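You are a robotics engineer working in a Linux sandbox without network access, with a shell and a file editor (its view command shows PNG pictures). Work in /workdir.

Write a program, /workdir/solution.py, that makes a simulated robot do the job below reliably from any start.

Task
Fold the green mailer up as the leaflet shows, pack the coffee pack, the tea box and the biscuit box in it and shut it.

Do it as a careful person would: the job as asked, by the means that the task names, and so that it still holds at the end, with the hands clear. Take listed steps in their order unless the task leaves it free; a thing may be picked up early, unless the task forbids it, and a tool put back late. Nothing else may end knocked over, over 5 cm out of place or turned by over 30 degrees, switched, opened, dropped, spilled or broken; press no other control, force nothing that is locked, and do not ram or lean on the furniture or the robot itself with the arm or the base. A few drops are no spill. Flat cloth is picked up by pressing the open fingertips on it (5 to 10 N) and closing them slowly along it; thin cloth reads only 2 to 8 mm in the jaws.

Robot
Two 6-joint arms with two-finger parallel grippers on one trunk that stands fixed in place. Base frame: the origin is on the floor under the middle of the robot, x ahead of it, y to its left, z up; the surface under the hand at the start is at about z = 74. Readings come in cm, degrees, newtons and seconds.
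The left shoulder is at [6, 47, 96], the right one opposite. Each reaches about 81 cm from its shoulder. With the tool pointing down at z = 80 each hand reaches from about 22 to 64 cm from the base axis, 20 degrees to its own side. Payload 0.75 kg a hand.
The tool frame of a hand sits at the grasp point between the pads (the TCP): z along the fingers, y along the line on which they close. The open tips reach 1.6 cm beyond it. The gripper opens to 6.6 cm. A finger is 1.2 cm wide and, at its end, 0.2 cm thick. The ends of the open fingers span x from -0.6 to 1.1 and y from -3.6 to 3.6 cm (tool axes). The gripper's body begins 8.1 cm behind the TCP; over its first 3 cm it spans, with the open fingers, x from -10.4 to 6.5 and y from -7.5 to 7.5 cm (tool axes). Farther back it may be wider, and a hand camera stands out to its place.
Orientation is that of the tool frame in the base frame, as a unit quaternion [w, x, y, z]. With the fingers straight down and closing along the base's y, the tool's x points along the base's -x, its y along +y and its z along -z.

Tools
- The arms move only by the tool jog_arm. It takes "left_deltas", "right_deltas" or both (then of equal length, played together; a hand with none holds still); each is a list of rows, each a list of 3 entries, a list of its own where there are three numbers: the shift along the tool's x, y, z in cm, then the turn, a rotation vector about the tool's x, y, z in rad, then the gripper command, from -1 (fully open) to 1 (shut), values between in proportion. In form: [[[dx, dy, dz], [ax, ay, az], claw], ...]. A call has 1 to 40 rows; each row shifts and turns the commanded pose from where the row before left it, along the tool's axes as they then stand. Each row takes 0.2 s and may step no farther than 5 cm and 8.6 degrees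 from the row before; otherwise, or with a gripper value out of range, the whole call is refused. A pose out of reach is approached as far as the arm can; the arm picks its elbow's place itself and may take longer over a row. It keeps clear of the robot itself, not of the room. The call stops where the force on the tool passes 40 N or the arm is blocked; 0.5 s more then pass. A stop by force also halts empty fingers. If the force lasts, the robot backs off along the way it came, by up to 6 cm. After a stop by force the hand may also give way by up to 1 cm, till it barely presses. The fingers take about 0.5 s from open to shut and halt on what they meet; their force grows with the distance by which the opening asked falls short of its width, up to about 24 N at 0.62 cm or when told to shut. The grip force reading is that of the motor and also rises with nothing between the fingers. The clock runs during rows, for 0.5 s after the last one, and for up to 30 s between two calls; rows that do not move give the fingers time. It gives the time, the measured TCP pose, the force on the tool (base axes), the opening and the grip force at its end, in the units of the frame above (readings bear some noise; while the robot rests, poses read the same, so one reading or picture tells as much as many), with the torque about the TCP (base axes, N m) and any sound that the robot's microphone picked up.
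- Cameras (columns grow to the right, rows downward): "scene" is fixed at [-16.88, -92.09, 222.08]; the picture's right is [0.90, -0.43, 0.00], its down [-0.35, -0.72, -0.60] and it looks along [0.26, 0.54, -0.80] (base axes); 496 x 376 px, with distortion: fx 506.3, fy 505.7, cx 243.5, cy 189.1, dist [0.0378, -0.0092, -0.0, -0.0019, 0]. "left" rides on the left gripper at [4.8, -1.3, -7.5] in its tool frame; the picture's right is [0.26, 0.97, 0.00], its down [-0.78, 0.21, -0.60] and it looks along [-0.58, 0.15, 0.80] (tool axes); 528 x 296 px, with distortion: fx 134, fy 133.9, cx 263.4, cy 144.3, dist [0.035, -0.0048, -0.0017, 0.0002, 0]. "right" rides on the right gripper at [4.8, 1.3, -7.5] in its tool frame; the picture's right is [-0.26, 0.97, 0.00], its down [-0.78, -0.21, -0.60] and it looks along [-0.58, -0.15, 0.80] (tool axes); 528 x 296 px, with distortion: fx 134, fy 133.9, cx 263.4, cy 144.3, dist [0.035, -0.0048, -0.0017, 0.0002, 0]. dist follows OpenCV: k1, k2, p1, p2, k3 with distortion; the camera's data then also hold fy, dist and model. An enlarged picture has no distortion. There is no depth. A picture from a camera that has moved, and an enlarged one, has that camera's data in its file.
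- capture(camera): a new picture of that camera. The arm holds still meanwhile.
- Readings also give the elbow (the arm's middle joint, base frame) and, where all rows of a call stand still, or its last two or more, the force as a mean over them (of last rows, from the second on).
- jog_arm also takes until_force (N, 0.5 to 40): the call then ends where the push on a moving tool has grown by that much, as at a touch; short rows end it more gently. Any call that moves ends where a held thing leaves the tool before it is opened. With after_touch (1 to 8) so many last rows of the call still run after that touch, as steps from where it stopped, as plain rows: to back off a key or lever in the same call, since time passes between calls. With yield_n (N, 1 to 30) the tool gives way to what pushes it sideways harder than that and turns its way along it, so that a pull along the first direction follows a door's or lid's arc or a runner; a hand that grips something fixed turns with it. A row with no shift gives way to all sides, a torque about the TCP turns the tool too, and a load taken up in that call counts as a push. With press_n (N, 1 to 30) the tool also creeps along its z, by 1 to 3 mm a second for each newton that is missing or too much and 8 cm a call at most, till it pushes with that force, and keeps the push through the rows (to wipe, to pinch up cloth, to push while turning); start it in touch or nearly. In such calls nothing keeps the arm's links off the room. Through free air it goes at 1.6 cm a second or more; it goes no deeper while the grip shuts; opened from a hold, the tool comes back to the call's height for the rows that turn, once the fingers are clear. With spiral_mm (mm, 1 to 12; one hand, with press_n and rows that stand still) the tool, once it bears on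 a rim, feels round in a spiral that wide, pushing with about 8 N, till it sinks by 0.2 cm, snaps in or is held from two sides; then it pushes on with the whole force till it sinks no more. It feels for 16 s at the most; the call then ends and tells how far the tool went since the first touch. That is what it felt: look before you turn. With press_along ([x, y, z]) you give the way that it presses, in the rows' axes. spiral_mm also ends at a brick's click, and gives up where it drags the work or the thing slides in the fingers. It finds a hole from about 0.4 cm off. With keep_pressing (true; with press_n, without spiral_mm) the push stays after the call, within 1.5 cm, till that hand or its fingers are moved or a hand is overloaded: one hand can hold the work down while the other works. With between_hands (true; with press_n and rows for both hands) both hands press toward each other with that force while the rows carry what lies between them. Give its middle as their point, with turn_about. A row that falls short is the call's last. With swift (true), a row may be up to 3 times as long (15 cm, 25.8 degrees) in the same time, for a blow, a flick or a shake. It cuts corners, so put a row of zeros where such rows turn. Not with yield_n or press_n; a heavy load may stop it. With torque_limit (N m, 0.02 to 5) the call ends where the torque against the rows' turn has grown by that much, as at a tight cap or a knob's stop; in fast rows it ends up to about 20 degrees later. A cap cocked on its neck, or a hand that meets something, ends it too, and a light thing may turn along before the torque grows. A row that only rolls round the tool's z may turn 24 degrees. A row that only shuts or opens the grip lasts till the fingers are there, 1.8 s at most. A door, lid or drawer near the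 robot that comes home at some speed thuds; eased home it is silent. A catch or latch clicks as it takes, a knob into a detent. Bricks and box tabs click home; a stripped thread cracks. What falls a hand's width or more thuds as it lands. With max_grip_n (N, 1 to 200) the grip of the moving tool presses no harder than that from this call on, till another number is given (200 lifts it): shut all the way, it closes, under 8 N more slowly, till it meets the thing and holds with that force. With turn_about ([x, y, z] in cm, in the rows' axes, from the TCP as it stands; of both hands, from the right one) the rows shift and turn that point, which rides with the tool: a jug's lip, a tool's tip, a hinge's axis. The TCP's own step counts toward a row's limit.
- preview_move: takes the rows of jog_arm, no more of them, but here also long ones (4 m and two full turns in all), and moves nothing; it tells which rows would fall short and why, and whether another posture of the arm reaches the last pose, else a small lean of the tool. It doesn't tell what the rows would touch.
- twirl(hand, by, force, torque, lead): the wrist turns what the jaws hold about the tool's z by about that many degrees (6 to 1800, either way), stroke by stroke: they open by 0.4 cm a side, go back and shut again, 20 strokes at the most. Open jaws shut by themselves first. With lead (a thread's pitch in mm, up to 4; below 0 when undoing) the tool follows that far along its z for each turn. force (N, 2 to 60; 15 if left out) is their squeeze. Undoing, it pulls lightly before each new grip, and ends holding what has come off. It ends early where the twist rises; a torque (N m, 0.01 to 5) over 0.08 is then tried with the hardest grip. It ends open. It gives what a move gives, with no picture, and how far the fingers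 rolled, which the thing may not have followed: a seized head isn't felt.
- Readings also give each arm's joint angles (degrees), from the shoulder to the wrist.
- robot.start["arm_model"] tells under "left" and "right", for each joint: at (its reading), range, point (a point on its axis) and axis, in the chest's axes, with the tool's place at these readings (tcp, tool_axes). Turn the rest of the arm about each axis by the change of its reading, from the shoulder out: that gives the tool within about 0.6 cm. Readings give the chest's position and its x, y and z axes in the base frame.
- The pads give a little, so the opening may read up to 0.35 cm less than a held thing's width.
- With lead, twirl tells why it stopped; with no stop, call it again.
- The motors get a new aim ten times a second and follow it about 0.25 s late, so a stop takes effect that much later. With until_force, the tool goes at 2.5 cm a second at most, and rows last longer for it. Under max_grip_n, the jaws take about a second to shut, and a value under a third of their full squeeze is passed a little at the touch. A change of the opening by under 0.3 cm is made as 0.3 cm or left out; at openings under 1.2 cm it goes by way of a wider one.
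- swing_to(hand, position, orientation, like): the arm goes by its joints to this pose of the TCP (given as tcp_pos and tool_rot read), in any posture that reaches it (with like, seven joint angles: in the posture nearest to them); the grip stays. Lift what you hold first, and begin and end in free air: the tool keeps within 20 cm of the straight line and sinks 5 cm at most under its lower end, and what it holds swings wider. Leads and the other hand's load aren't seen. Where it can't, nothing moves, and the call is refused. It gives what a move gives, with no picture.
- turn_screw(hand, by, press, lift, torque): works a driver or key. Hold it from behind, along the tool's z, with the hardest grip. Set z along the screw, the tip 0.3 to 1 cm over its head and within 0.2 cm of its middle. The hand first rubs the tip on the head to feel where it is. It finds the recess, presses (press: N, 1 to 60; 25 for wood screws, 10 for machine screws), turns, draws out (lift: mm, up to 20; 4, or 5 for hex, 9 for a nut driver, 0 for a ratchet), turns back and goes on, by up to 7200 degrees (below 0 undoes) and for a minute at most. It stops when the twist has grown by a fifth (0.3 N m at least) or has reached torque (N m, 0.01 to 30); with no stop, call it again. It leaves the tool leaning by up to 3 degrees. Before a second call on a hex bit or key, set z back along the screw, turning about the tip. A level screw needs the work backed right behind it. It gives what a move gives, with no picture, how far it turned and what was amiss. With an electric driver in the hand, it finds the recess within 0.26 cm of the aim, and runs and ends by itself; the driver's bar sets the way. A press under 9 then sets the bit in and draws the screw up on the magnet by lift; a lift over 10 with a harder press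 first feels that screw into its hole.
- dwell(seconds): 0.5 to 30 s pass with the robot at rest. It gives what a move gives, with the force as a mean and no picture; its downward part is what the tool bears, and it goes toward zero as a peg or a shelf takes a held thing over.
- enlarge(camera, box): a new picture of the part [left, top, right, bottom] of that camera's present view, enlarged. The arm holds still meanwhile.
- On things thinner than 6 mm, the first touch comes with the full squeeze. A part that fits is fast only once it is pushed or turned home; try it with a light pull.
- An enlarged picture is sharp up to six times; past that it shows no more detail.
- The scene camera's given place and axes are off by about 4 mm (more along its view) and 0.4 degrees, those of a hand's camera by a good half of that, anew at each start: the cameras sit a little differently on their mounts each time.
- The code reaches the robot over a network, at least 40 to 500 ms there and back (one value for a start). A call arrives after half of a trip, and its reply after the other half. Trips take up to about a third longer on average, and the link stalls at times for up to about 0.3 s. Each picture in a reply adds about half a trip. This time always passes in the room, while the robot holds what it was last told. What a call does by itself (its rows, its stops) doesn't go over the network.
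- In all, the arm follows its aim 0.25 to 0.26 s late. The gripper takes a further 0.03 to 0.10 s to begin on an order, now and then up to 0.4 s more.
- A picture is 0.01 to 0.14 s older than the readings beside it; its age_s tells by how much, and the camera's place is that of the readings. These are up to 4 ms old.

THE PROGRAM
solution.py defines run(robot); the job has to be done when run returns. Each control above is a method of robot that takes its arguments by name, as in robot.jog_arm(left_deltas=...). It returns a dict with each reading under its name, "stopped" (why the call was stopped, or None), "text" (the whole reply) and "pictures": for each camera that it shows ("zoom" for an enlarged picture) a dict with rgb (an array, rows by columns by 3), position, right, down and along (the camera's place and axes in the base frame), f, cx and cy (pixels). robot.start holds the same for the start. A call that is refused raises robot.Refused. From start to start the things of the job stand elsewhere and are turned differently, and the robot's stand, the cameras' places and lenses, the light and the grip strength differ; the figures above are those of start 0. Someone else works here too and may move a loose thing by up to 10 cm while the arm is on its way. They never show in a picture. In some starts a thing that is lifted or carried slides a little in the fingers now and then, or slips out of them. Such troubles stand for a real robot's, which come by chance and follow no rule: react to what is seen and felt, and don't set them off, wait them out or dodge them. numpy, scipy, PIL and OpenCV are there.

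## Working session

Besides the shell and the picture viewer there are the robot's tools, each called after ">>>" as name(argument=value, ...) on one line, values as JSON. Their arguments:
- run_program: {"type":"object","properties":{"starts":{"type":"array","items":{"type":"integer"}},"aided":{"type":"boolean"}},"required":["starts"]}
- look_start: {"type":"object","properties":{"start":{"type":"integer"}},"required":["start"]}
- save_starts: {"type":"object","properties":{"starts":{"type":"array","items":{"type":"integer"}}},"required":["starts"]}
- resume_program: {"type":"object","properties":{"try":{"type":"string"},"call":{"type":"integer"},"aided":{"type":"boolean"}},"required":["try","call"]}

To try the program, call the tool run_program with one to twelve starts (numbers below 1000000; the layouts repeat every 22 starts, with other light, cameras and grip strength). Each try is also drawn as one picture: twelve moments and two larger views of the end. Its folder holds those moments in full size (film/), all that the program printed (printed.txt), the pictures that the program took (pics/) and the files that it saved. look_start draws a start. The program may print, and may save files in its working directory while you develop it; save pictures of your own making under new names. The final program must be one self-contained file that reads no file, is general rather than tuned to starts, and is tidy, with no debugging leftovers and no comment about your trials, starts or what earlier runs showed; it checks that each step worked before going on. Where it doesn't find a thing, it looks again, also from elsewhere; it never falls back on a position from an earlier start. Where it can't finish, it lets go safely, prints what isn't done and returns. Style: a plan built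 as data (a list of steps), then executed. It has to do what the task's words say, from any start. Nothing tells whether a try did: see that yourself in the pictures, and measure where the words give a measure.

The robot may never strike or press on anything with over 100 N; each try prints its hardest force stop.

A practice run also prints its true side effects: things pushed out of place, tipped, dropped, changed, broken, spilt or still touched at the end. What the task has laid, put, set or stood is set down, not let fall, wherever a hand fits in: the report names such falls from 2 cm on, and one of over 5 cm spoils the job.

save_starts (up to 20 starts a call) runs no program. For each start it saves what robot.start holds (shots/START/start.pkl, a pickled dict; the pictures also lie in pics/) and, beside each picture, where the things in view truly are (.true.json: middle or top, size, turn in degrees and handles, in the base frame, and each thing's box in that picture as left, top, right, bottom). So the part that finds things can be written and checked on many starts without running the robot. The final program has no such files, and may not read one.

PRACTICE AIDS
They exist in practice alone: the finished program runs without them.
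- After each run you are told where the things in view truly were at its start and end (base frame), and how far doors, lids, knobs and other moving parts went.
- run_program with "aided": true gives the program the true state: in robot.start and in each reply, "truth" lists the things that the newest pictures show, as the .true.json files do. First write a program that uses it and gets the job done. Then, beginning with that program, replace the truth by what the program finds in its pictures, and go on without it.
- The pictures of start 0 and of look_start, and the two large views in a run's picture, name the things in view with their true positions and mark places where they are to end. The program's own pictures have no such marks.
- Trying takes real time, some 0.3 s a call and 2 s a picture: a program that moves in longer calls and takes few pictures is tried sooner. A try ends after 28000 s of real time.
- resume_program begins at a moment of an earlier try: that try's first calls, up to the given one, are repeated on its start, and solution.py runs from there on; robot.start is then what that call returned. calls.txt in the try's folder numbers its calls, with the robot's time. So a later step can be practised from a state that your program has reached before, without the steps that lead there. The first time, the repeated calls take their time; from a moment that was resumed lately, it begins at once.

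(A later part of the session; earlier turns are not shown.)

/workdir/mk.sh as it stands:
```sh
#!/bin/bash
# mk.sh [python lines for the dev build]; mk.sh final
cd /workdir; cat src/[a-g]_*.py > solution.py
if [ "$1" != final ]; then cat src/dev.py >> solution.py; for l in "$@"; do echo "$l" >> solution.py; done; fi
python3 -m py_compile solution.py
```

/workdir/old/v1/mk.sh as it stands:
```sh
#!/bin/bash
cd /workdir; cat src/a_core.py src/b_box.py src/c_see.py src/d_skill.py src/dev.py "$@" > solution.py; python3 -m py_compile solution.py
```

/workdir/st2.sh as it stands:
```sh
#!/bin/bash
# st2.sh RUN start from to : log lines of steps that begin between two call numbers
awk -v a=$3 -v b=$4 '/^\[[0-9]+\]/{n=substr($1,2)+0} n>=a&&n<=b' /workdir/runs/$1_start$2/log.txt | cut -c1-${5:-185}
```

View /workdir/runs/095_start111/film.png

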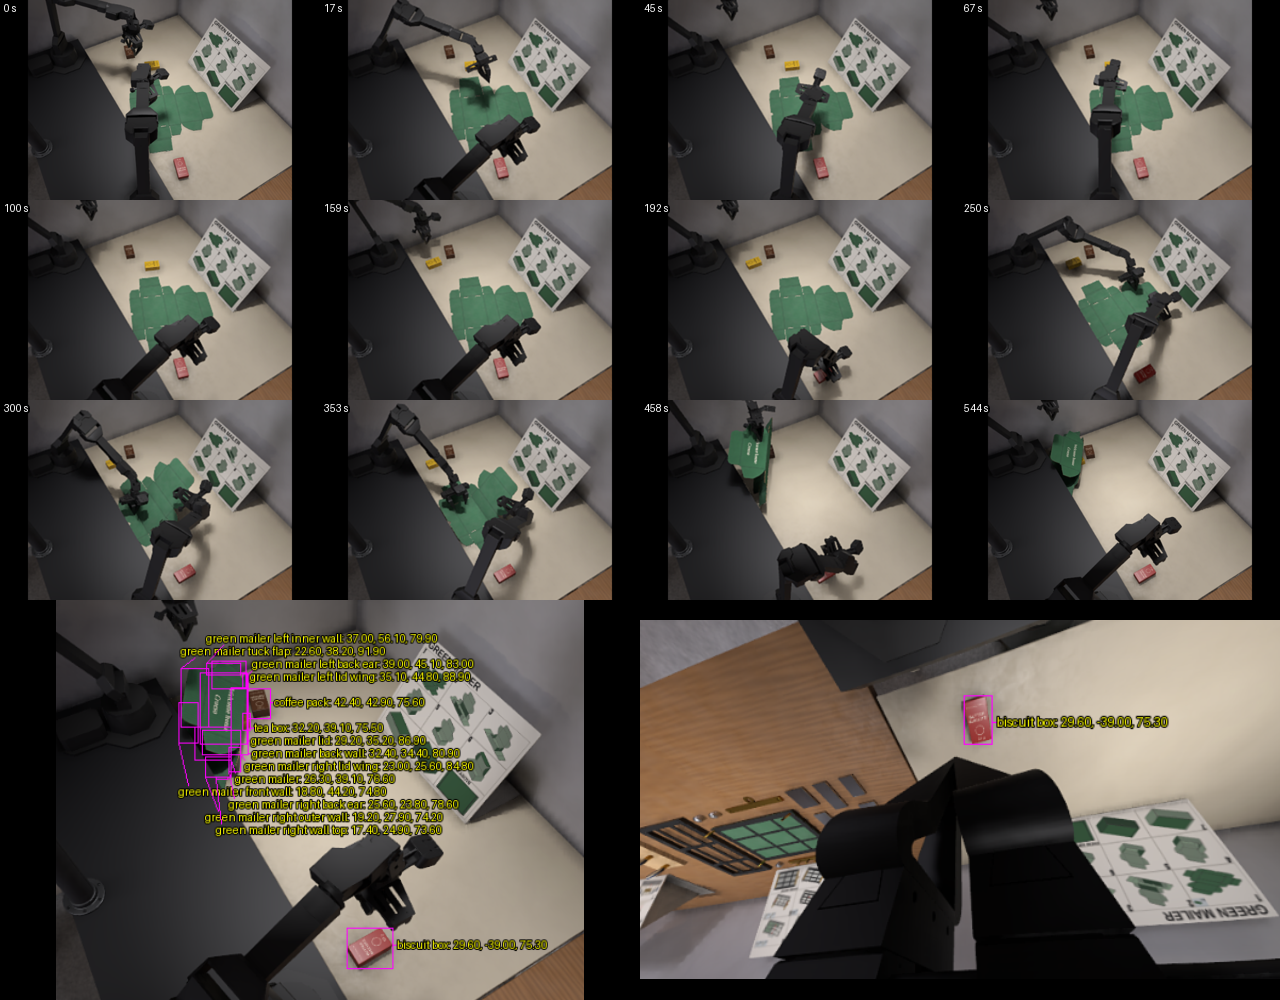

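```bash
cd /workdir && ls runs/095_start111/pics | grep png | tail -32 | tr '\n' ' '; ls runs/095_start111/film; cat mont.py; cat src/dev.py
```

```text
086_right.png 088_right.png 103_right.png 105_right.png 108_left.png 110_right.png 116_left.png 118_left.png 120_right.png 122_right.png 123_zoom.png 126_left.png 141_left.png 143_left.png 145_right.png 147_right.png 148_zoom.png 151_left.png 163_left.png 165_left.png 168_right.png 170_right.png 171_zoom.png 173_left.png 201_left.png 203_left.png 205_right.png 208_right.png 209_zoom.png 212_left.png 214_right.png 215_zoom.png 00_0s.png
01_17s.png
02_45s.png
03_67s.png
04_100s.png
05_159s.png
06_192s.png
07_250s.png
08_300s.png
09_353s.png
10_458s.png
11_544s.png
import sys
from PIL import Image, ImageDraw
def mont(files,cols,out,scale=1.0):
    ims=[Image.open(f).convert('RGB') for f in files]
    w=max(i.size[0] for i in ims);h=max(i.size[1] for i in ims)
    w=int(w*scale);h=int(h*scale)
    rows=(len(ims)+cols-1)//cols
    W=Image.new('RGB',(w*cols,h*rows))
    for k,(i,f) in enumerate(zip(ims,files)):
        i=i.resize((int(i.size[0]*scale),int(i.size[1]*scale)),Image.LANCZOS)
        ImageDraw.Draw(i).text((3,3),f.split('/')[-1],fill=(255,255,0))
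        W.paste(i,(w*(k%cols),h*(k//cols)))
    W.save(out)
if __name__=='__main__':
    mont(sys.argv[3:],int(sys.argv[1]),'/workdir/v/m.png',float(sys.argv[2]))


import pickle, os, traceback, time
np.set_printoptions(precision=2,suppress=True,linewidth=200)
_log=open('log.txt','w')
def print(*a):
    _log.write(' '.join(str(v) for v in a).replace("'",'')+'\n'); _log.flush()
ABBR={'green mailer '+k:k for k in PANELS}
for _s in HANDS: ABBR[f'green mailer {_s} lid wing']=_s+' wing'
ABBR['green mailer tuck flap']='flap'
def short(n): return ''.join(w[0] for w in n.split()).upper() if ' ' in n else n.upper()
class DEV: n=0; truth={}; fresh=set(); off=np.zeros(3); resume=None; stop=None; said={}; t0=time.time(); pics=0; verbose=0; job=None
def note_truth(r):
    for t in r.get('truth') or []: DEV.truth[t['name']]=t; DEV.fresh.add(t['name'])
_call=Rig.call
def call(s,name,**a):
    DEV.n+=1; r=_call(s,name,**a); note_truth(r); DEV.pics+=name in('capture','enlarge')
    extra=[l for l in r['text'].split('\n') if not l.startswith(('time:','left_','right_','chest','stop')) and 'joints allow' not in l]
    if r.get('stopped'): print('   STOP',DEV.n,r['stopped'][:80])
    if extra and name in('jog_arm','swing_to','dwell'): print('   TEXT',DEV.n,str(extra)[:200])
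    if name=='jog_arm' and not r.get('stopped') and DEV.job and DEV.job.box:
        for h in HANDS:
            if h+'_deltas' in a:
                d=s.pose(h).p-s.target(h).p
                if np.linalg.norm(d)>(0 if DEV.verbose else 1.0) and not getattr(DEV,'spy',0): print(f'   off #{DEV.n}',h[0],'tip',DEV.job.box.local(s.tip(h)),'d',d@DEV.job.box.R,'F',(vec(*r[h+'_ft_force'])@DEV.job.box.R).round(),'gap',s.gap(h))
    if getattr(DEV,'spy',0) and name in('jog_arm','dwell','swing_to'):
        n=DEV.n; call(s,'capture',camera='scene'); [call(s,'capture',camera=h) for h in getattr(DEV,'eyes',())]; [call(s,'enlarge',camera=h,box=b) for h,b in getattr(DEV,'zoom',()) if h+'_deltas' in a]; T={ABBR[k]:t['now'] for k,t in DEV.truth.items() if 'now' in t and k in ABBR}; S=DEV.__dict__.get('spied',{}); DEV.spied=S
        o=' '.join(f'{short(k)}={v:.0f}' for k,v in T.items() if abs(v-S.get(k,0))>=getattr(DEV,'fine',2)); S.update({k:v for k,v in T.items() if abs(v-S.get(k,0))>=getattr(DEV,'fine',2)})
        hs=[h for h in HANDS if h+'_deltas' in a]; B=DEV.job.box; t=DEV.truth['green mailer']
        print(f'    #{n}',name[:3],*[f"{h[0]} {B.local(s.tip(h)).round(1)} d{((s.pose(h).p-s.target(h).p)@B.R).round(1)} F{(vec(*r[h+'_ft_force'])@B.R).round()} g{s.gap(h)}" for h in hs],'|',o,'M',(true_place()+DEV.off-B.place).round(1),t['tilt'] or '',*[true_place(g).round(1) for g in getattr(DEV,'things',())])
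    return r
Rig.call=call
_move=Rig.move
def move(s,paths,*a,**k):
    paths={h:[w] if isinstance(w,Pose) else list(w) for h,w in paths.items()}
    if not(getattr(DEV,'spy',0) and getattr(DEV,'split',0)): return _move(s,paths,*a,**k)
    for i in range(max(map(len,paths.values()))): _move(s,{h:w[min(i,len(w)-1)] for h,w in paths.items()},*a,**k)
Rig.move=move
_vinit=View.__init__
def vinit(s,*a): _vinit(s,*a); s.n=DEV.n; s.pic={k:a[0].get(k) for k in ('rgb','f','cx','cy','position','right','down','along','fy','dist') if k in a[0]}
View.__init__=vinit
class Pk(pickle.Pickler):
    def persistent_id(s,o):
        if isinstance(o,type) and globals().get(o.__name__) is o: return o.__name__
        if o is getattr(DEV,'robot',DEV): return '#robot'
class Unpk(pickle.Unpickler):
    def persistent_load(s,k): return getattr(DEV,'robot',None) if k=='#robot' else globals()[k]
def dump(o,f):
    with open(f,'wb') as fh: Pk(fh).dump(o)
def load(f): return Unpk(open(f,'rb')).load()
def true_folds():
    T={ABBR[n]:t['now'] for n,t in DEV.truth.items() if 'now' in t and n in ABBR}
    for h in HANDS: T[h+' inner wall']=(T.get(h+' inner wall',0)+T.pop(h+' wall top',0))/2
    return T
def true_place(name='green mailer'):
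    t=DEV.truth[name]; return vec(*t['centre'][:2],t['yaw']+90)
def meta(views): return [(v.n,v.arm and v.arm.name,v.camera,v.pic,v.q) for v in views]
_fit=fit_mailer
_look=Cell.look
def look(s,*a):
    DEV.spy=0; DEV.fresh=set(); DEV.looking=(s.holder,s.box,s.seen); _look(s,*a)
Cell.look=look
def fit_mailer(views,expected,before,fixed):
    T=true_folds(); fresh={ABBR.get(n) for n in DEV.fresh}; o=''
    if getattr(DEV,'cheat',0): m=Mailer(true_place()+DEV.off,{n:T[n] if n in fresh and n not in fixed else expected.folds[n] for n in FOLDS})
    else: m=_fit(views,expected,before,fixed)
    L=[round(likeness([v],m),2) for v in views]
    for n in FOLDS:
        a,b=m.folds[n],T.get(n,0) if DEV.truth else m.folds[n]
        if abs(b-DEV.said.get(n,0))>4 or abs(a-b)>5 and n in fresh:
            o+=f" {short(n)}={a:.0f}"+((f"/{b:.0f}"*int(abs(a-b)>2) if n in fresh else f"/({b:.0f})")+'!'*int(abs(a-b)>10 and n in fresh) if DEV.truth else ''); DEV.said[n]=b
    e=f" err {(m.place-true_place()-DEV.off+180)%360-180}"*(not getattr(DEV,'cheat',0))+(f" TILT {DEV.truth['green mailer']['tilt']}" if DEV.truth['green mailer']['tilt'] else '') if DEV.truth else ''
    print(f'   look #{DEV.n}',m.place.round(1),e,[float(l) for l in L],o)
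    dump(dict(step=DEV.step,holder=DEV.job.holder,goods=[(g.name,g.place,g.base) for g in DEV.job.goods.values()],views=meta(views),expected=(expected.place,expected.folds),before=(before.place,before.folds),seen=(DEV.job.seen.place,DEV.job.seen.folds),fixed=set(fixed),fit=(m.place,m.folds),truth=(true_place()+DEV.off,T,fresh) if DEV.truth else None),f'look_{DEV.n:03}.pkl')
    return m
_cal=calibrate
def calibrate(arms,views,blank):
    m=_cal(arms,views,blank)
    if DEV.truth: DEV.off=(m.place-true_place()+180)%360-180
    print('   cal',blank.place,m.place,'off',DEV.off,np.sort([likeness([v],m) for v in views])[[0,1,3,10]],[arms[h].errors[:6] for h in HANDS]); return m
_like=likeness
_rec=Cell.recognise
def recognise(s,name,views,near=None):
    g=_rec(s,name,views,near); e=''
    if g and name in DEV.truth:
        e=g.place-true_place(name)-DEV.off; e[2]=(e[2]+90)%180-90; e=f"err {e}"+(f" TILT {DEV.truth[name]['tilt']}" if DEV.truth[name]['tilt'] else '')
    print(f'   good #{DEV.n}',name[:3],len(views),g and (g.place.round(1) if not g.base else f'in {s.box.local(g.origin)[:2]} {(g.place[2]-s.box.place[2]+90)%180-90:.0f}'),g and round(likeness(views,g),2),e,'SIDE'*int(bool(g and g.size[1]<4)))
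    dump(dict(name=name,views=meta(views),near=near,box=(s.box.place,s.box.folds),locked=set(s.locked),truth=true_place(name)+DEV.off if name in DEV.truth else None),f'good_{DEV.n:03}_{name[:3]}.pkl')
    return g
Cell.recognise=recognise
_route=Cell.route
def route(s,hand,end,grip):
    r=_route(s,hand,end,grip); st=s.rig.goal[hand]
    c=[s.clearance(hand,q,grip) for a,b in zip([st]+r,r) for q in np.linspace(a,b,int(np.abs(b-a).max()/4)+2)]
    if min(c)<min(1.5,c[0]-.4,c[-1]-.4) or DEV.verbose>1: print(f'   route #{DEV.n}',hand,len(r),f'{c[0]:.1f} {min(c):.1f} {c[-1]:.1f}',end.round())
    return r
Cell.route=route
_perform=perform
class Halt(Exception): pass
def perform(job,step):
    DEV.step=step.name
    DEV.spy=any(step.name.startswith(n) for n in getattr(DEV,'watch',()))
    if DEV.stop and step.name.startswith(DEV.stop): raise Halt
    now,job.rig.now=job.rig.now,None
    dump((job,step.name,{k:getattr(DEV,k) for k in('n','truth','off','said')}),f'state_{DEV.n:03}.pkl'); job.rig.now=now
    print(f"[{DEV.n}] {step.name}  t={now['time']:.0f}"); _perform(job,step)
def run(robot):
    DEV.robot=robot; plan=make_plan()
    try:
        if DEV.resume:
            def when(f):
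                n=int(f[-7:-4]); return float([l for l in open(os.path.dirname(f)+'/calls.txt') if l.split()[0]==str(n)][0].split()[1])
            f,opts=min(DEV.resume,key=lambda r:abs(when(r[0])-robot.start['time'])); exec(opts,globals()); plan=make_plan(); print('from',f[-28:])
            job,name,d=load(f); job.rig.now=robot.start; job.rig.__dict__.setdefault('bias',dict.fromkeys(HANDS,0))
            for k,v in d.items(): setattr(DEV,k,v)
            plan=plan[[s.name for s in plan].index(getattr(DEV,'first',name)):]
            plan=[s._replace(needs=s.needs if s.needs in [t.name for t in plan] else None) for s in plan]
        else: job=Job(robot)
        DEV.job=job; note_truth(robot.start)
        undone=execute(job,plan)
        DEV.spy=0
        if not DEV.resume: attempt('clearing the hands',job.unclamp,lambda:job.park(*HANDS))
        print('UNDONE',undone[0].name) if undone else print('ALL DONE')
        job.close_up()
    except Halt: pass
    except Exception: print(traceback.format_exc()[-1200:])
    print(f'calls {DEV.n} pics {DEV.pics} real {time.time()-DEV.t0:.0f} cpu {time.process_time():.0f}')
```

```bash
cd /workdir && P=runs/095_start111/pics && python3 mont.py 3 0.8 $P/148_zoom.png $P/151_left.png $P/163_left.png $P/168_right.png $P/171_zoom.png $P/173_left.png $P/201_left.png $P/205_right.png $P/209_zoom.png
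```

```text
(no output)
```

View /workdir/v/m.png

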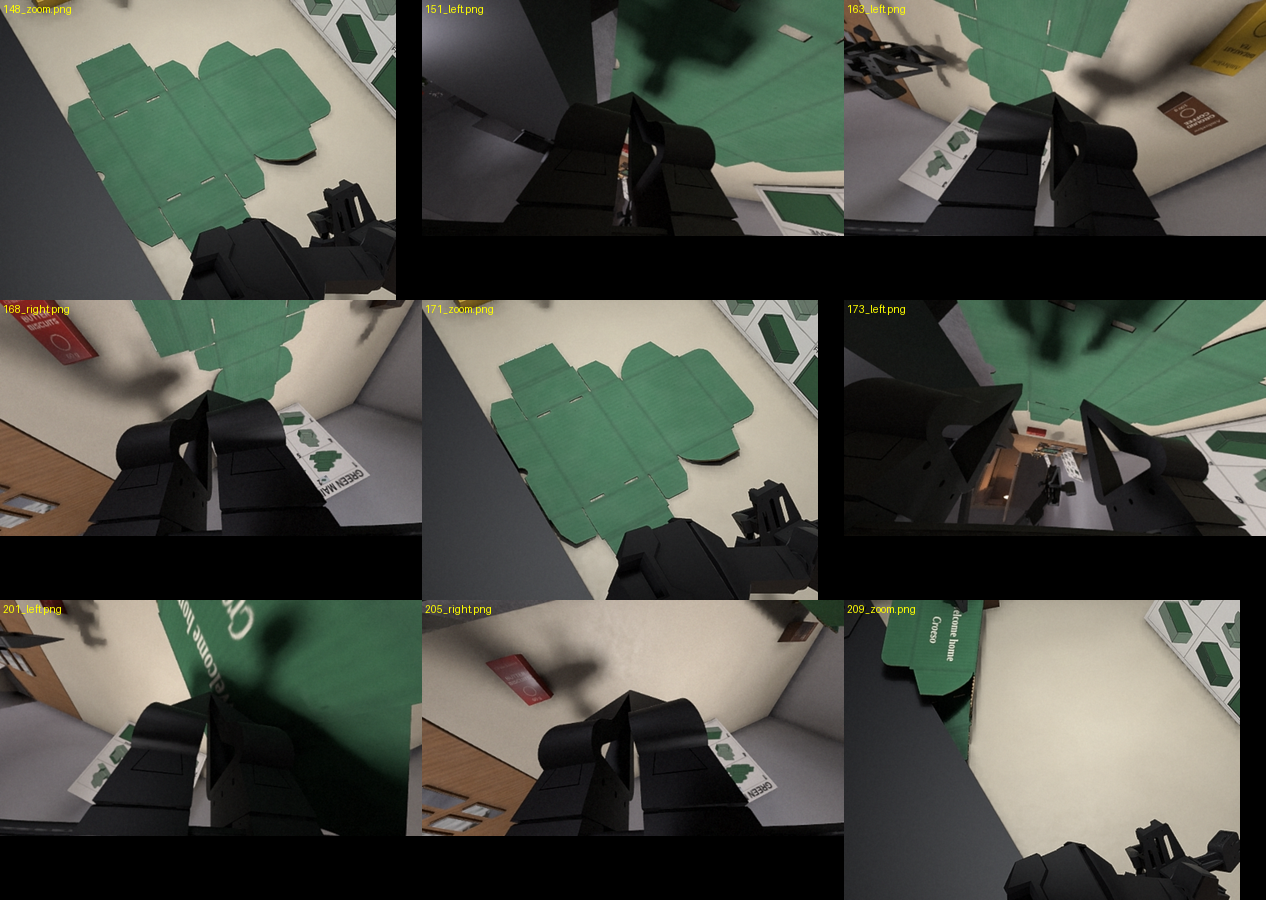

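```bash
cd /workdir && ls runs/095_start119/pics | grep png | tail -75 | tr '\n' ' '; sed -n 440,600p runs/095_start119/calls.txt | awk '{printf "%s:%s:%s ", $1,$2,substr($4,1,3)}'
```

```text
529_left.png 533_left.png 538_left.png 541_right.png 543_right.png 545_right.png 552_left.png 554_left.png 557_right.png 559_right.png 560_zoom.png 563_right.png 565_right.png 567_right.png 577_left.png 579_left.png 582_right.png 584_right.png 585_zoom.png 588_right.png 590_right.png 592_left.png 593_right.png 594_scene.png 597_left.png 598_right.png 599_scene.png 602_right.png 604_right.png 606_right.png 612_left.png 614_left.png 617_right.png 619_right.png 620_zoom.png 623_right.png 625_right.png 627_right.png 631_left.png 633_left.png 635_right.png 637_right.png 638_zoom.png 641_right.png 644_right.png 646_right.png 650_left.png 652_left.png 654_right.png 656_right.png 657_zoom.png 660_right.png 662_right.png 664_right.png 668_left.png 670_left.png 672_right.png 674_right.png 675_zoom.png 678_right.png 680_right.png 682_right.png 686_left.png 688_left.png 690_right.png 693_right.png 694_zoom.png 697_right.png 699_right.png 701_right.png 705_left.png 707_left.png 709_right.png 711_right.png 712_zoom.png 440:1085.2:jog 441:1086.5:jog 442:1088.7:jog 443:1090.8:jog 444:1091.9:jog 445:1093.2:jog 446:1095.0:jog 447:1097.7:jog 448:1098.8:jog 449:1099.1:cap 450:1106.2:jog 451:1110.8:jog 452:1111.0:cap 453:1113.0:jog 454:1115.6:jog 455:1117.6:jog 456:1118.9:jog 457:1119.1:cap 458:1124.4:jog 459:1127.8:jog 460:1128.0:cap 461:1130.4:jog 462:1130.6:cap 463:1133.1:jog 464:1133.4:cap 465:1135.8:jog 466:1138.7:jog 467:1139.7:jog 468:1146.6:jog 469:1147.9:jog 470:1150.4:jog 471:1152.6:jog 472:1153.7:jog 473:1154.9:jog 474:1156.0:jog 475:1157.3:jog 476:1159.2:jog 477:1161.9:jog 478:1163.0:jog 479:1163.2:cap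 480:1172.9:jog 481:1173.8:jog 482:1174.1:cap 483:1176.1:jog 484:1178.8:jog 485:1180.8:jog 486:1182.2:jog 487:1182.4:cap 488:1187.6:jog 489:1190.8:jog 490:1191.0:cap 491:1193.3:jog 492:1193.6:cap 493:1195.9:jog 494:1196.2:cap 495:1198.5:jog 496:1201.5:jog 497:1202.4:jog 498:1204.8:jog 499:1207.6:jog 500:1208.5:swi 501:1208.8:cap 502:1211.2:jog 503:1211.4:cap 504:1214.1:jog 505:1215.1:swi 506:1215.3:cap 507:1217.8:jog 508:1218.0:cap 509:1218.3:enl 510:1222.7:jog 511:1225.7:jog 512:1225.9:cap 513:1228.1:jog 514:1228.3:cap 515:1231.0:jog 516:1231.2:cap 517:1233.6:jog 518:1236.6:jog 519:1237.5:jog 520:1244.1:jog 521:1245.5:jog 522:1247.6:jog 523:1250.3:jog 524:1251.2:swi 525:1251.5:cap 526:1254.0:jog 527:1254.2:cap 528:1260.9:jog 529:1261.8:swi 530:1262.1:cap 531:1264.5:jog 532:1264.8:cap 533:1265.1:enl 534:1269.5:jog 535:1272.5:jog 536:1272.8:cap 537:1275.0:jog 538:1275.3:cap 539:1279.4:jog 540:1279.7:cap 541:1280.0:cap 542:1280.3:cap 543:1283.8:jog 544:1286.2:jog 545:1286.4:cap 546:1286.7:cap 547:1287.1:cap 548:1290.6:jog 549:1293.0:jog 550:1293.2:cap 551:1295.1:jog 552:1295.3:cap 553:1298.0:jog 554:1298.2:cap 555:1300.8:jog 556:1302.3:jog 557:1304.6:jog 558:1307.4:jog 559:1308.3:swi 560:1308.5:cap 561:1311.0:jog 562:1311.3:cap 563:1313.2:jog 564:1314.1:swi 565:1314.3:cap 566:1316.9:jog 567:1317.1:cap 568:1317.5:enl 569:1321.9:jog 570:1324.9:jog 571:1325.1:cap 572:1327.1:jog 573:1327.4:cap 574:1330.6:jog 575:1330.8:cap 576:1333.3:jog 577:1335.0:jog 578:1337.8:jog 579:1338.0:cap 580:1340.5:jog 581:1340.7:cap 582:1342.5:jog 583:1342.7:cap 584:1345.2:jog 585:1345.4:cap 586:1345.8:enl 587:1350.8:jog 588:1353.8:jog 589:1354.0:cap 590:1355.9:jog 591:1356.1:cap 592:1358.8:jog 593:1359.0:cap 594:1361.4:jog 595:1363.1:jog 596:1366.0:jog 597:1366.2:cap 598:1368.7:jog 599:1368.9:cap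 600:1370.8:jog 
```

View /workdir/runs/095_start119/film.png

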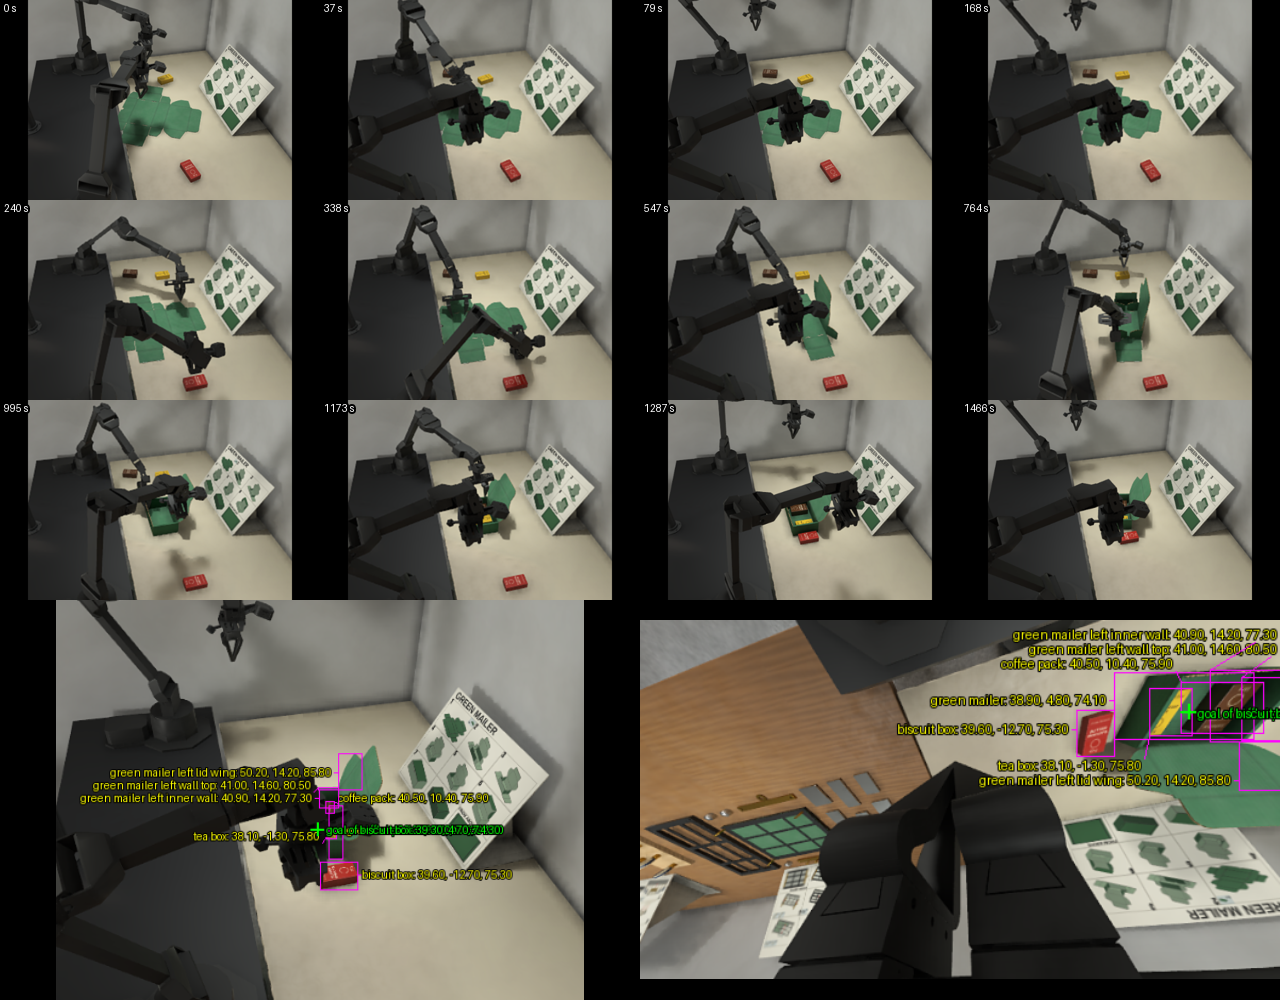

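```bash
cd /workdir && diff old/src_083/f_pack.py src/f_pack.py | head -150; diff old/src_083/a_core.py src/a_core.py; for f in runs/0[789]*/log.txt; do awk -v f=$f '/^\[/{s=$0} /left the tool/ && /STOP/{print f, s, $2,$6,$7}' $f; done | sed 's/runs.//; s/.log.txt//' | grep -E 'pack|aside' 
```

```text
5c5
< PICKING_AXES = [tilt(*by) for by in product((0, 15, -15), (0, 10, -10))]
---
> PICKING_AXES = [tilt(*by) for by in product((0, 15, -15, 30, -30), (0, 10, -10, 15, -15, 20, -20))]
32c32
<             pose = way.pose((0, 0, good.size[2] - depth), axes, OPEN)
---
>             pose = way.grasp(axes, depth)
40,42c40,43
<         """Draws one of the goods to a free spot, with a fingertip on its top."""
<         def at(place, axes, over=0, down=0):
<             return Pose(vec(*place[:2], TABLE + good.size[2] + over) - axes @ fingertip(), axes, SHUT, -down * Z)
---
>         """Strokes one of the goods toward the middle of its side of the table, which it follows a little."""
>         def at(axes, along, over=0, down=0):
>             tip = good.point(0, 0, good.size[2] + over) + along * way
>             return Pose(tip - axes @ fingertip(), axes, SHUT, -down * Z)
45,46d45
<         if good.base:
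<             raise Trouble(f'the {name} is out of reach')
48,54c47,53
<         start, end = good.place, np.r_[self.free_spots(good, hand)[0][:2], good.place[2]]
<         axes = max(DRAGGING_AXES, key=lambda axes: min(self.room_at(hand, at(place, axes)) for place in (start, end)))
<         self.travel(hand, at(start, axes, 6))
<         self.rig.move({hand: [at(start, axes, 1), at(start, axes), at(start, axes, down=5)]}, step=1.5, rest=1)
<         self.rig.move({hand: at(end, axes, down=5)}, step=0.7, rest=1)
<         self.lift_off(hand, 6)
<         self.goods[name] = good.at(end)
---
>         way = unit(vec(42, 36 * SIDE[hand], TABLE) - good.origin)
>         axes = max(DRAGGING_AXES, key=lambda axes: min(self.room_at(hand, at(axes, along)) for along in (-1, 3)))
>         self.park(OTHER[hand])
>         self.travel(hand, at(axes, -1, 6))
>         self.rig.move({hand: [at(axes, -1, 1), at(axes, -1), at(axes, -1, down=4)]}, step=1.5, rest=1)
>         self.rig.move({hand: [at(axes, 3, down=4), at(axes, 3, 2)]}, step=0.5)
>         self.inspect(hand, name, at(axes, 3, 8)._replace(grip=OPEN))
59c58,61
<             return self.goods[name].pose((0, 0, self.goods[name].size[2] - depth + height), axes, OPEN)
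---
>             axes = self.grasp_for(name, depth, orientations)
>             if axes is None:
>                 raise Trouble(f'the hand has no room at the {name}')
>             return shifted(self.goods[name].grasp(axes, depth), height * Z)
63c65
<             hand, axes = own_hand(self.goods[name]), self.grasp_for(name, depth, orientations)
---
>             hand = own_hand(self.goods[name])
65,69c67,69
<             if axes is None:
<                 self.drag(name)
<             elif self.inspect(hand, name, over(9)) and (axes := self.grasp_for(name, depth, orientations)) is not None:
<                 good = self.goods[name]
<                 self.travel(hand, over(8 if good.base else 5))
---
>             if self.inspect(hand, name, over(9)) and hand == own_hand(self.goods[name]):
>                 pose, good = over(8 if self.goods[name].base else 5), self.goods[name]
>                 self.travel(hand, pose)
72c72
<                     return hand, axes
---
>                     return hand, good.R.T @ pose.R
79c79
<             return good.at(place, base).pose((0, 0, good.size[2] - depth), axes, grip)
---
>             return good.at(place, base).grasp(axes, depth, grip)
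127a128,129
>         if self.grasp_for(name, 1.9, PICKING_AXES) is None and not self.goods[name].base:
>             self.drag(name)
146a149,150
>         if self.grasp_for(name, depth, [PACKING_AXES]) is None:
>             self.set_aside(name)
271c275
<         def finger(lid, flap, gap=0.25):
---
>         def finger(lid, flap, gap=0.25, down=0):
274c278
<             return box.pose(point, axes, grip_for(4.5), -1)
---
>             return box.pose(point, axes, grip_for(4.5), -1, (0, 0, -down))
284c288,289
<         rig.move({'left': [finger(61, 117), finger(66, 116), finger(71, 112)]}, step=0.7, rest=1)
---
>         lowering = [finger(61, 117, down=1.5), finger(66, 116, down=3), finger(71, 112, down=4.5)]
>         rig.move({'left': lowering}, step=0.7, rest=2)
094_start29 [482] pack the biscuit box  t=1158 493 12 (right
094_start35 [481] pack the biscuit box  t=1330 492 29 (right
094_start35 [481] pack the biscuit box  t=1330 493 1 (right
```

```bash
cd /workdir && for d in runs/0[6789]*; do if [ -f $d/log.txt ] && grep -q 'pack the biscuit' $d/log.txt && grep -q 'pack the coffee' $d/log.txt; then echo -n "${d#runs/} "; fi; done; echo; for f in runs/0[789]*/log.txt; do awk -v f=$f '/^\[/{s=$0} /left the tool/ && /STOP/{sub(/^\[[0-9]+\] /,"",s); sub(/  t=.*/,"",s); print s}' $f; done | sort | uniq -c | sort -rn
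```

```text
063_start5 064_start5 080_start3 080_start4 080_start6 080_start7 080_start8 081_start10 081_start11 081_start12 081_start13 081_start14 081_start15 081_start16 082_start17 082_start19 082_start22 082_start23 082_start27 082_start9 083_start18 083_start24 083_start25 083_start30 083_start31 083_start32 083_start35 083_start40 094_start26 094_start28 094_start29 094_start33 094_start35 094_start40 094_start57 094_start62 
     70 roll and lock the left side
     59 roll and lock the right side
      8 tuck the flap in
      3 pack the biscuit box
      2 crease the flap
```

```bash
cd /workdir && for f in runs/08[0-3]*/log.txt runs/094*/log.txt; do awk -v f=$f '/^\[/{s=($0 ~ /raise the back wall/)} s && /look #/{print f, $0}' $f; done | sed 's/runs.//; s/.log.txt//; s/\[0\.[0-9, .]*\]//; s/err \[[^]]*\]//' | cut -c1-150; ./st2.sh 094 35 170 215 200
```

```text
080_start2    look #199 [31.1 -0.6 -1.6]     BW=99 LBE=-39/-42 RBE=-40/-42
080_start3    look #198 [30.9 -0.6 -1.6]     BW=95 LBE=-29/-34 RBE=-33
080_start4    look #239 [31.5 -0.6 -1.3]     BW=100 LBE=-42 RBE=-42
080_start6    look #195 [30.8 -1.  -3.9]     BW=99 LBE=-41 RBE=-41
080_start7    look #198 [30.5  0.1 -3.9]     BW=99 LBE=-41 RBE=-37/-43
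080_start8    look #214 [31.8 -1.3 -1.6]     BW=99 LBE=-44 RBE=-39/-44
081_start10    look #192 [31.6 -1.9  0.8]     BW=96/(159) LBE=-36 RBE=-37
081_start11    look #217 [30.9 -0.4 -1.3]     BW=95 LBE=-30 RBE=-30/-33
081_start12    look #186 [30.5 -0.6 -5.3]     BW=99 LBE=-42 RBE=-41
081_start13    look #250 [30.8 -0.7 -0.6]     BW=99/(161) LBE=-40 RBE=-42
081_start14    look #197 [31.3 -0.3 -2.7]     BW=98 LBE=-35/-43 RBE=-40/-43
081_start15    look #216 [30.8 -0.4 -2.7]     BW=100 LBE=-43 RBE=-41
081_start16    look #200 [31.2 -0.5 -2.9]     BW=95/(156) LBE=-30 RBE=-30/-33
081_start9    look #179 [30.8 -0.5 -2.7]     BW=94 LBE=-29/-31 RBE=-31/-33
082_start17    look #221 [32.2 -0.8  3.2]     BW=99 LBE=-41 RBE=-39/-42
082_start19    look #198 [31.2 -0.5 -2.5]     BW=99 LBE=-41 RBE=-41
082_start22    look #225 [31.2 -0.8 -2.6]     BW=100 LBE=-43 RBE=-42
082_start23    look #175 [31.6 -2.3  0.4]     BW=101 LBE=-45/-43 RBE=-44
082_start27    look #230 [30.7 -0.9 -4.7]     BW=99 LBE=-40 RBE=-42
082_start31    look #208 [31.1 -0.6 -3. ]     BW=99 LBE=-46/-43 RBE=-37/-43
082_start9    look #180 [31.2 -0.6 -3. ]     BW=100/(162) LBE=-42 RBE=-43
083_start18    look #208 [31.7 -3.   0.9]     BW=99 LBE=-43 RBE=-41
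083_start24    look #218 [30.9 -0.4 -0.9]     BW=94 LBE=-27 RBE=-30
083_start25    look #222 [32.1 -1.4 -1.9]     BW=99 LBE=-48/-44 RBE=-42/-44
083_start30    look #216 [31.5 -1.  -1. ]     BW=95 LBE=-29/-32 RBE=-32/-34
083_start31    look #180 [29.8  0.1 -7.9]     BW=94 LBE=-30 RBE=-30
083_start32    look #199 [31.2 -1.9  0.9]  err  [0.99, 0.98, 0.99, 0.98, 0.98]  BW=100/(161) LBE=-43 RBE=-43
083_start35    look #269 [31.1 -0.4 -2.4]  err  [0.99, 0.98, 0.99, 0.98, 0.99]  BW=98 LBE=-42 RBE=-43
083_start40    look #204 [31.7 -2.9  0.6]     BW=94 LBE=-24/-28 RBE=-27/-30
094_start26    look #212 [31.1 -2.1  1.5]     BW=99 LBE=-39 RBE=-39
094_start28    look #192 [31.2 -0.8 -1.5]     BW=99 LBE=-41 RBE=-40/-42
094_start29    look #202 [31.1 -0.5 -3.3]     BW=95 LBE=-29/-32 RBE=-31/-34 RW=27
094_start33    look #195 [31.1 -0.7 -2.8]     BW=96 LBE=-32 RBE=-33
094_start35    look #202 [31.6 -1.  -2.6]  err  [0.99, 0.98, 0.99, 0.98, 0.99]  BW=99 LBE=-40/-43 RBE=-39/-43
094_start40    look #234 [31.6 -3.3  0.7]     BW=94 LBE=-29 RBE=-30/-32
094_start57    look #207 [31.1 -0.4 -2.8]     BW=97/(162) LBE=-41 RBE=-37/-43
094_start62    look #236 [31.6 -2.9 -0.3]     BW=98 LBE=-40 RBE=-39/-42
[202] push the blank outward  t=532
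   look #218 [43.2 -1.6 -0.1]  err [-0.01 -0.03  0.54] [0.99, 0.98, 0.99, 0.99, 0.98] 
```

```bash
cd /workdir && ./mk.sh "DEV.stop='push the blank'" "DEV.watch=['raise the back']" "DEV.split=1" "TRIES=1" && echo ok
```

```text
ok
```

>>> run_program(starts=[111,133], aided=true)

```text
start 111: the program ran to its end; ended at 437 s after 259 calls; force stops 1, the hardest at 48 N; side effects: none; picture: runs/096_start111/film.png
truly, at the start (base frame, cm): green mailer middle [34.7, -2.2, 74.1], turned -111.0 degrees; coffee pack middle [42.4, 42.9, 75.6], turned -16.0 degrees; green mailer inside top [35.1, -2.3, 74.3], turned -111.0 degrees; tea box middle [48.9, 25.9, 75.5], turned -111.0 degrees; biscuit box middle [29.5, -35.9, 75.3], turned 163.0 degrees; green mailer front wall middle [26.0, 1.2, 74.1], turned to 0.0 degrees (shut 90.0, open 0.0); green mailer right front ear middle [21.5, -10.7, 74.1], turned to -0.0 degrees (shut 90.0, open 0.0); green mailer right outer wall middle [29.8, -14.8, 74.1], turned to 0.0 degrees (shut 90.0, open 0.0); green mailer right wall top middle [28.5, -18.0, 74.1], turned to 0.0 degrees (shut 90.0, open 0.0); green mailer back wall middle [43.4, -5.5, 74.1], turned to -0.0 degrees (shut 90.0, open 0.0); green mailer right inner wall middle [27.3, -21.2, 74.1], turned to 0.0 degrees (shut 90.0, open 0.0); green mailer right back ear middle [38.6, -17.4, 74.1], turned to 0.0 degrees (shut 90.0, open 0.0); green mailer left inner wall middle [42.1, 16.9, 74.1], turned to 0.0 degrees (shut 90.0, open 0.0); green mailer left wall top middle [40.8, 13.7, 74.1], turned to 0.0 degrees (shut 90.0, open 0.0); green mailer left front ear middle [30.7, 13.0, 74.1], turned to -0.0 degrees (shut 90.0, open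 0.0); green mailer left outer wall middle [39.6, 10.4, 74.1], turned to 0.0 degrees (shut 90.0, open 0.0)
truly, at the end (base frame, cm): green mailer middle [25.9, 1.0, 74.1], turned -94.0 degrees; coffee pack middle [42.4, 42.9, 75.6], turned -16.0 degrees; green mailer inside top [26.3, 0.9, 74.3], turned -94.0 degrees; tea box middle [30.2, 39.1, 75.5], turned -89.0 degrees; biscuit box middle [29.8, -39.1, 75.3], turned 90.0 degrees; green mailer left lid wing middle [35.8, 11.8, 86.2], turned to 1.2 degrees (shut 90.0, open 0.0); green mailer left inner wall middle [27.3, 21.3, 74.2], turned to 0.2 degrees (shut 90.0, open 0.0); green mailer left wall top middle [27.1, 17.9, 74.2], turned to -0.3 degrees (shut 90.0, open 0.0); green mailer left back ear middle [33.7, 13.2, 77.1], turned to 0.1 degrees (shut 90.0, open 0.0); green mailer left outer wall middle [26.8, 14.4, 74.2], turned to 0.0 degrees (shut 90.0, open 0.0); green mailer right inner wall middle [24.4, -19.4, 74.2], turned to -0.0 degrees (shut 90.0, open 0.0); green mailer right lid wing middle [33.5, -11.0, 86.3], turned to 19.7 degrees (shut 90.0, open 0.0); green mailer right wall top middle [24.7, -16.0, 74.2], turned to -0.0 degrees (shut 90.0, open 0.0); green mailer right back ear middle [31.9, -12.2, 77.1], turned to 0.0 degrees (shut 90.0, open 0.0); green mailer left front ear middle [17.7, 14.3, 74.9], turned to 0.1 degrees (shut 90.0, open 0.0); green mailer right outer wall middle [24.9, -12.5, 74.2], turned to 0.0 degrees (shut 90.0, open 0.0)
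truly, parts that move: green mailer front wall turns from 90 (shut) to 0 (open) degrees: 0 at the start, 0 to 36.7 on the way, 13.8 at the end; green mailer right front ear turns from 90 (shut) to 0 (open) degrees: -0 at the start, -0 to -0 on the way, 0 at the end; green mailer right outer wall turns from 90 (shut) to 0 (open) degrees: 0 at the start, 0 to 0.6 on the way, 0 at the end; green mailer right wall top turns from 90 (shut) to 0 (open) degrees: 0 at the start, 0 to 0 on the way, -0 at the end; green mailer back wall turns from 90 (shut) to 0 (open) degrees: -0 at the start, -0.6 to 114 on the way, 96.8 at the end; green mailer right inner wall turns from 90 (shut) to 0 (open) degrees: 0 at the start, 0 to 0 on the way, -0 at the end; green mailer right back ear turns from 90 (shut) to 0 (open) degrees: 0 at the start, 0 to 0 on the way, 0 at the end; green mailer left inner wall turns from 90 (shut) to 0 (open) degrees: 0 at the start, 0 to 0.6 on the way, 0.2 at the end

start 133: the program ran to its end; ended at 558 s after 297 calls; force stops 0; side effects: none; picture: runs/096_start133/film.png
truly, at the start (base frame, cm): green mailer middle [34.7, -2.2, 74.1], turned -111.0 degrees; coffee pack middle [42.4, 42.9, 75.6], turned -16.0 degrees; green mailer inside top [35.1, -2.3, 74.3], turned -111.0 degrees; tea box middle [48.8, 25.9, 75.5], turned -111.0 degrees; biscuit box middle [29.6, -35.9, 75.3], turned 163.0 degrees; green mailer right back ear middle [38.6, -17.4, 74.1], turned to 0.0 degrees (shut 90.0, open 0.0); green mailer right outer wall middle [29.8, -14.7, 74.1], turned to 0.0 degrees (shut 90.0, open 0.0); green mailer back wall middle [43.4, -5.5, 74.1], turned to -0.0 degrees (shut 90.0, open 0.0); green mailer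 right lid wing middle [47.8, -19.6, 74.1], turned to 0.0 degrees (shut 90.0, open 0.0); green mailer right wall top middle [28.5, -18.0, 74.1], turned to 0.0 degrees (shut 90.0, open 0.0); green mailer right inner wall middle [27.3, -21.2, 74.1], turned to 0.0 degrees (shut 90.0, open 0.0); green mailer lid middle [51.9, -8.8, 74.1], turned to -0.0 degrees (shut 90.0, open 0.0); green mailer left inner wall middle [42.1, 16.9, 74.1], turned to 0.0 degrees (shut 90.0, open 0.0); green mailer left wall top middle [40.8, 13.7, 74.1], turned to 0.0 degrees (shut 90.0, open 0.0); green mailer right front ear middle [21.5, -10.7, 74.1], turned to -0.0 degrees (shut 90.0, open 0.0); green mailer front wall middle [26.0, 1.2, 74.1], turned to 0.0 degrees (shut 90.0, open 0.0)
truly, at the end (base frame, cm): green mailer middle [31.4, -2.3, 74.1], turned -90.0 degrees; coffee pack middle [42.4, 42.9, 75.6], turned -16.0 degrees; green mailer inside top [31.8, -2.3, 74.3], turned -90.0 degrees; tea box middle [30.1, 39.3, 75.5], turned -91.0 degrees; biscuit box middle [30.0, -39.2, 75.3], turned 89.0 degrees; green mailer right inner wall middle [31.2, -22.7, 74.1], turned to 0.3 degrees (shut 90.0, open 0.0); green mailer left inner wall middle [31.5, 18.2, 74.2], turned to 0.4 degrees (shut 90.0, open 0.0); green mailer right lid wing middle [34.8, -13.8, 86.3], turned to 13.8 degrees (shut 90.0, open 0.0); green mailer left lid wing middle [35.6, 9.2, 86.4], turned to 0.2 degrees (shut 90.0, open 0.0); green mailer right wall top middle [31.2, -19.2, 74.2], turned to -0.3 degrees (shut 90.0, open 0.0); green mailer left wall top middle [31.5, 14.7, 74.2], turned to -0.5 degrees (shut 90.0, open 0.0); green mailer right outer wall middle [31.2, -15.8, 74.2], turned to 0.0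 degrees (shut 90.0, open 0.0); green mailer right back ear middle [38.8, -14.3, 77.4], turned to -42.7 degrees (shut 90.0, open 0.0); green mailer left outer wall middle [31.5, 11.2, 74.2], turned to 0.1 degrees (shut 90.0, open 0.0); green mailer left back ear middle [39.0, 9.7, 77.4], turned to -42.7 degrees (shut 90.0, open 0.0); green mailer right front ear middle [22.2, -14.9, 74.9], turned to 0.0 degrees (shut 90.0, open 0.0)
truly, parts that move: green mailer right back ear turns from 90 (shut) to 0 (open) degrees: 0 at the start, -75.2 to 0 on the way, -42.7 at the end; green mailer right outer wall turns from 90 (shut) to 0 (open) degrees: 0 at the start, 0 to 2.1 on the way, 0 at the end; green mailer back wall turns from 90 (shut) to 0 (open) degrees: -0 at the start, -0.5 to 161.2 on the way, 99.4 at the end; green mailer right lid wing turns from 90 (shut) to 0 (open) degrees: 0 at the start, 0 to 27.9 on the way, 13.8 at the end; green mailer right wall top turns from 90 (shut) to 0 (open) degrees: 0 at the start, -0.7 to 0 on the way, -0.3 at the end; green mailer right inner wall turns from 90 (shut) to 0 (open) degrees: 0 at the start, 0 to 0.8 on the way, 0.3 at the end; green mailer lid turns from 90 (shut) to 0 (open) degrees: -0 at the start, -8.4 to 7.2 on the way, 0.1 at the end; green mailer left inner wall turns from 90 (shut) to 0 (open) degrees: 0 at the start, 0 to 0.6 on the way, 0.4 at the end
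```

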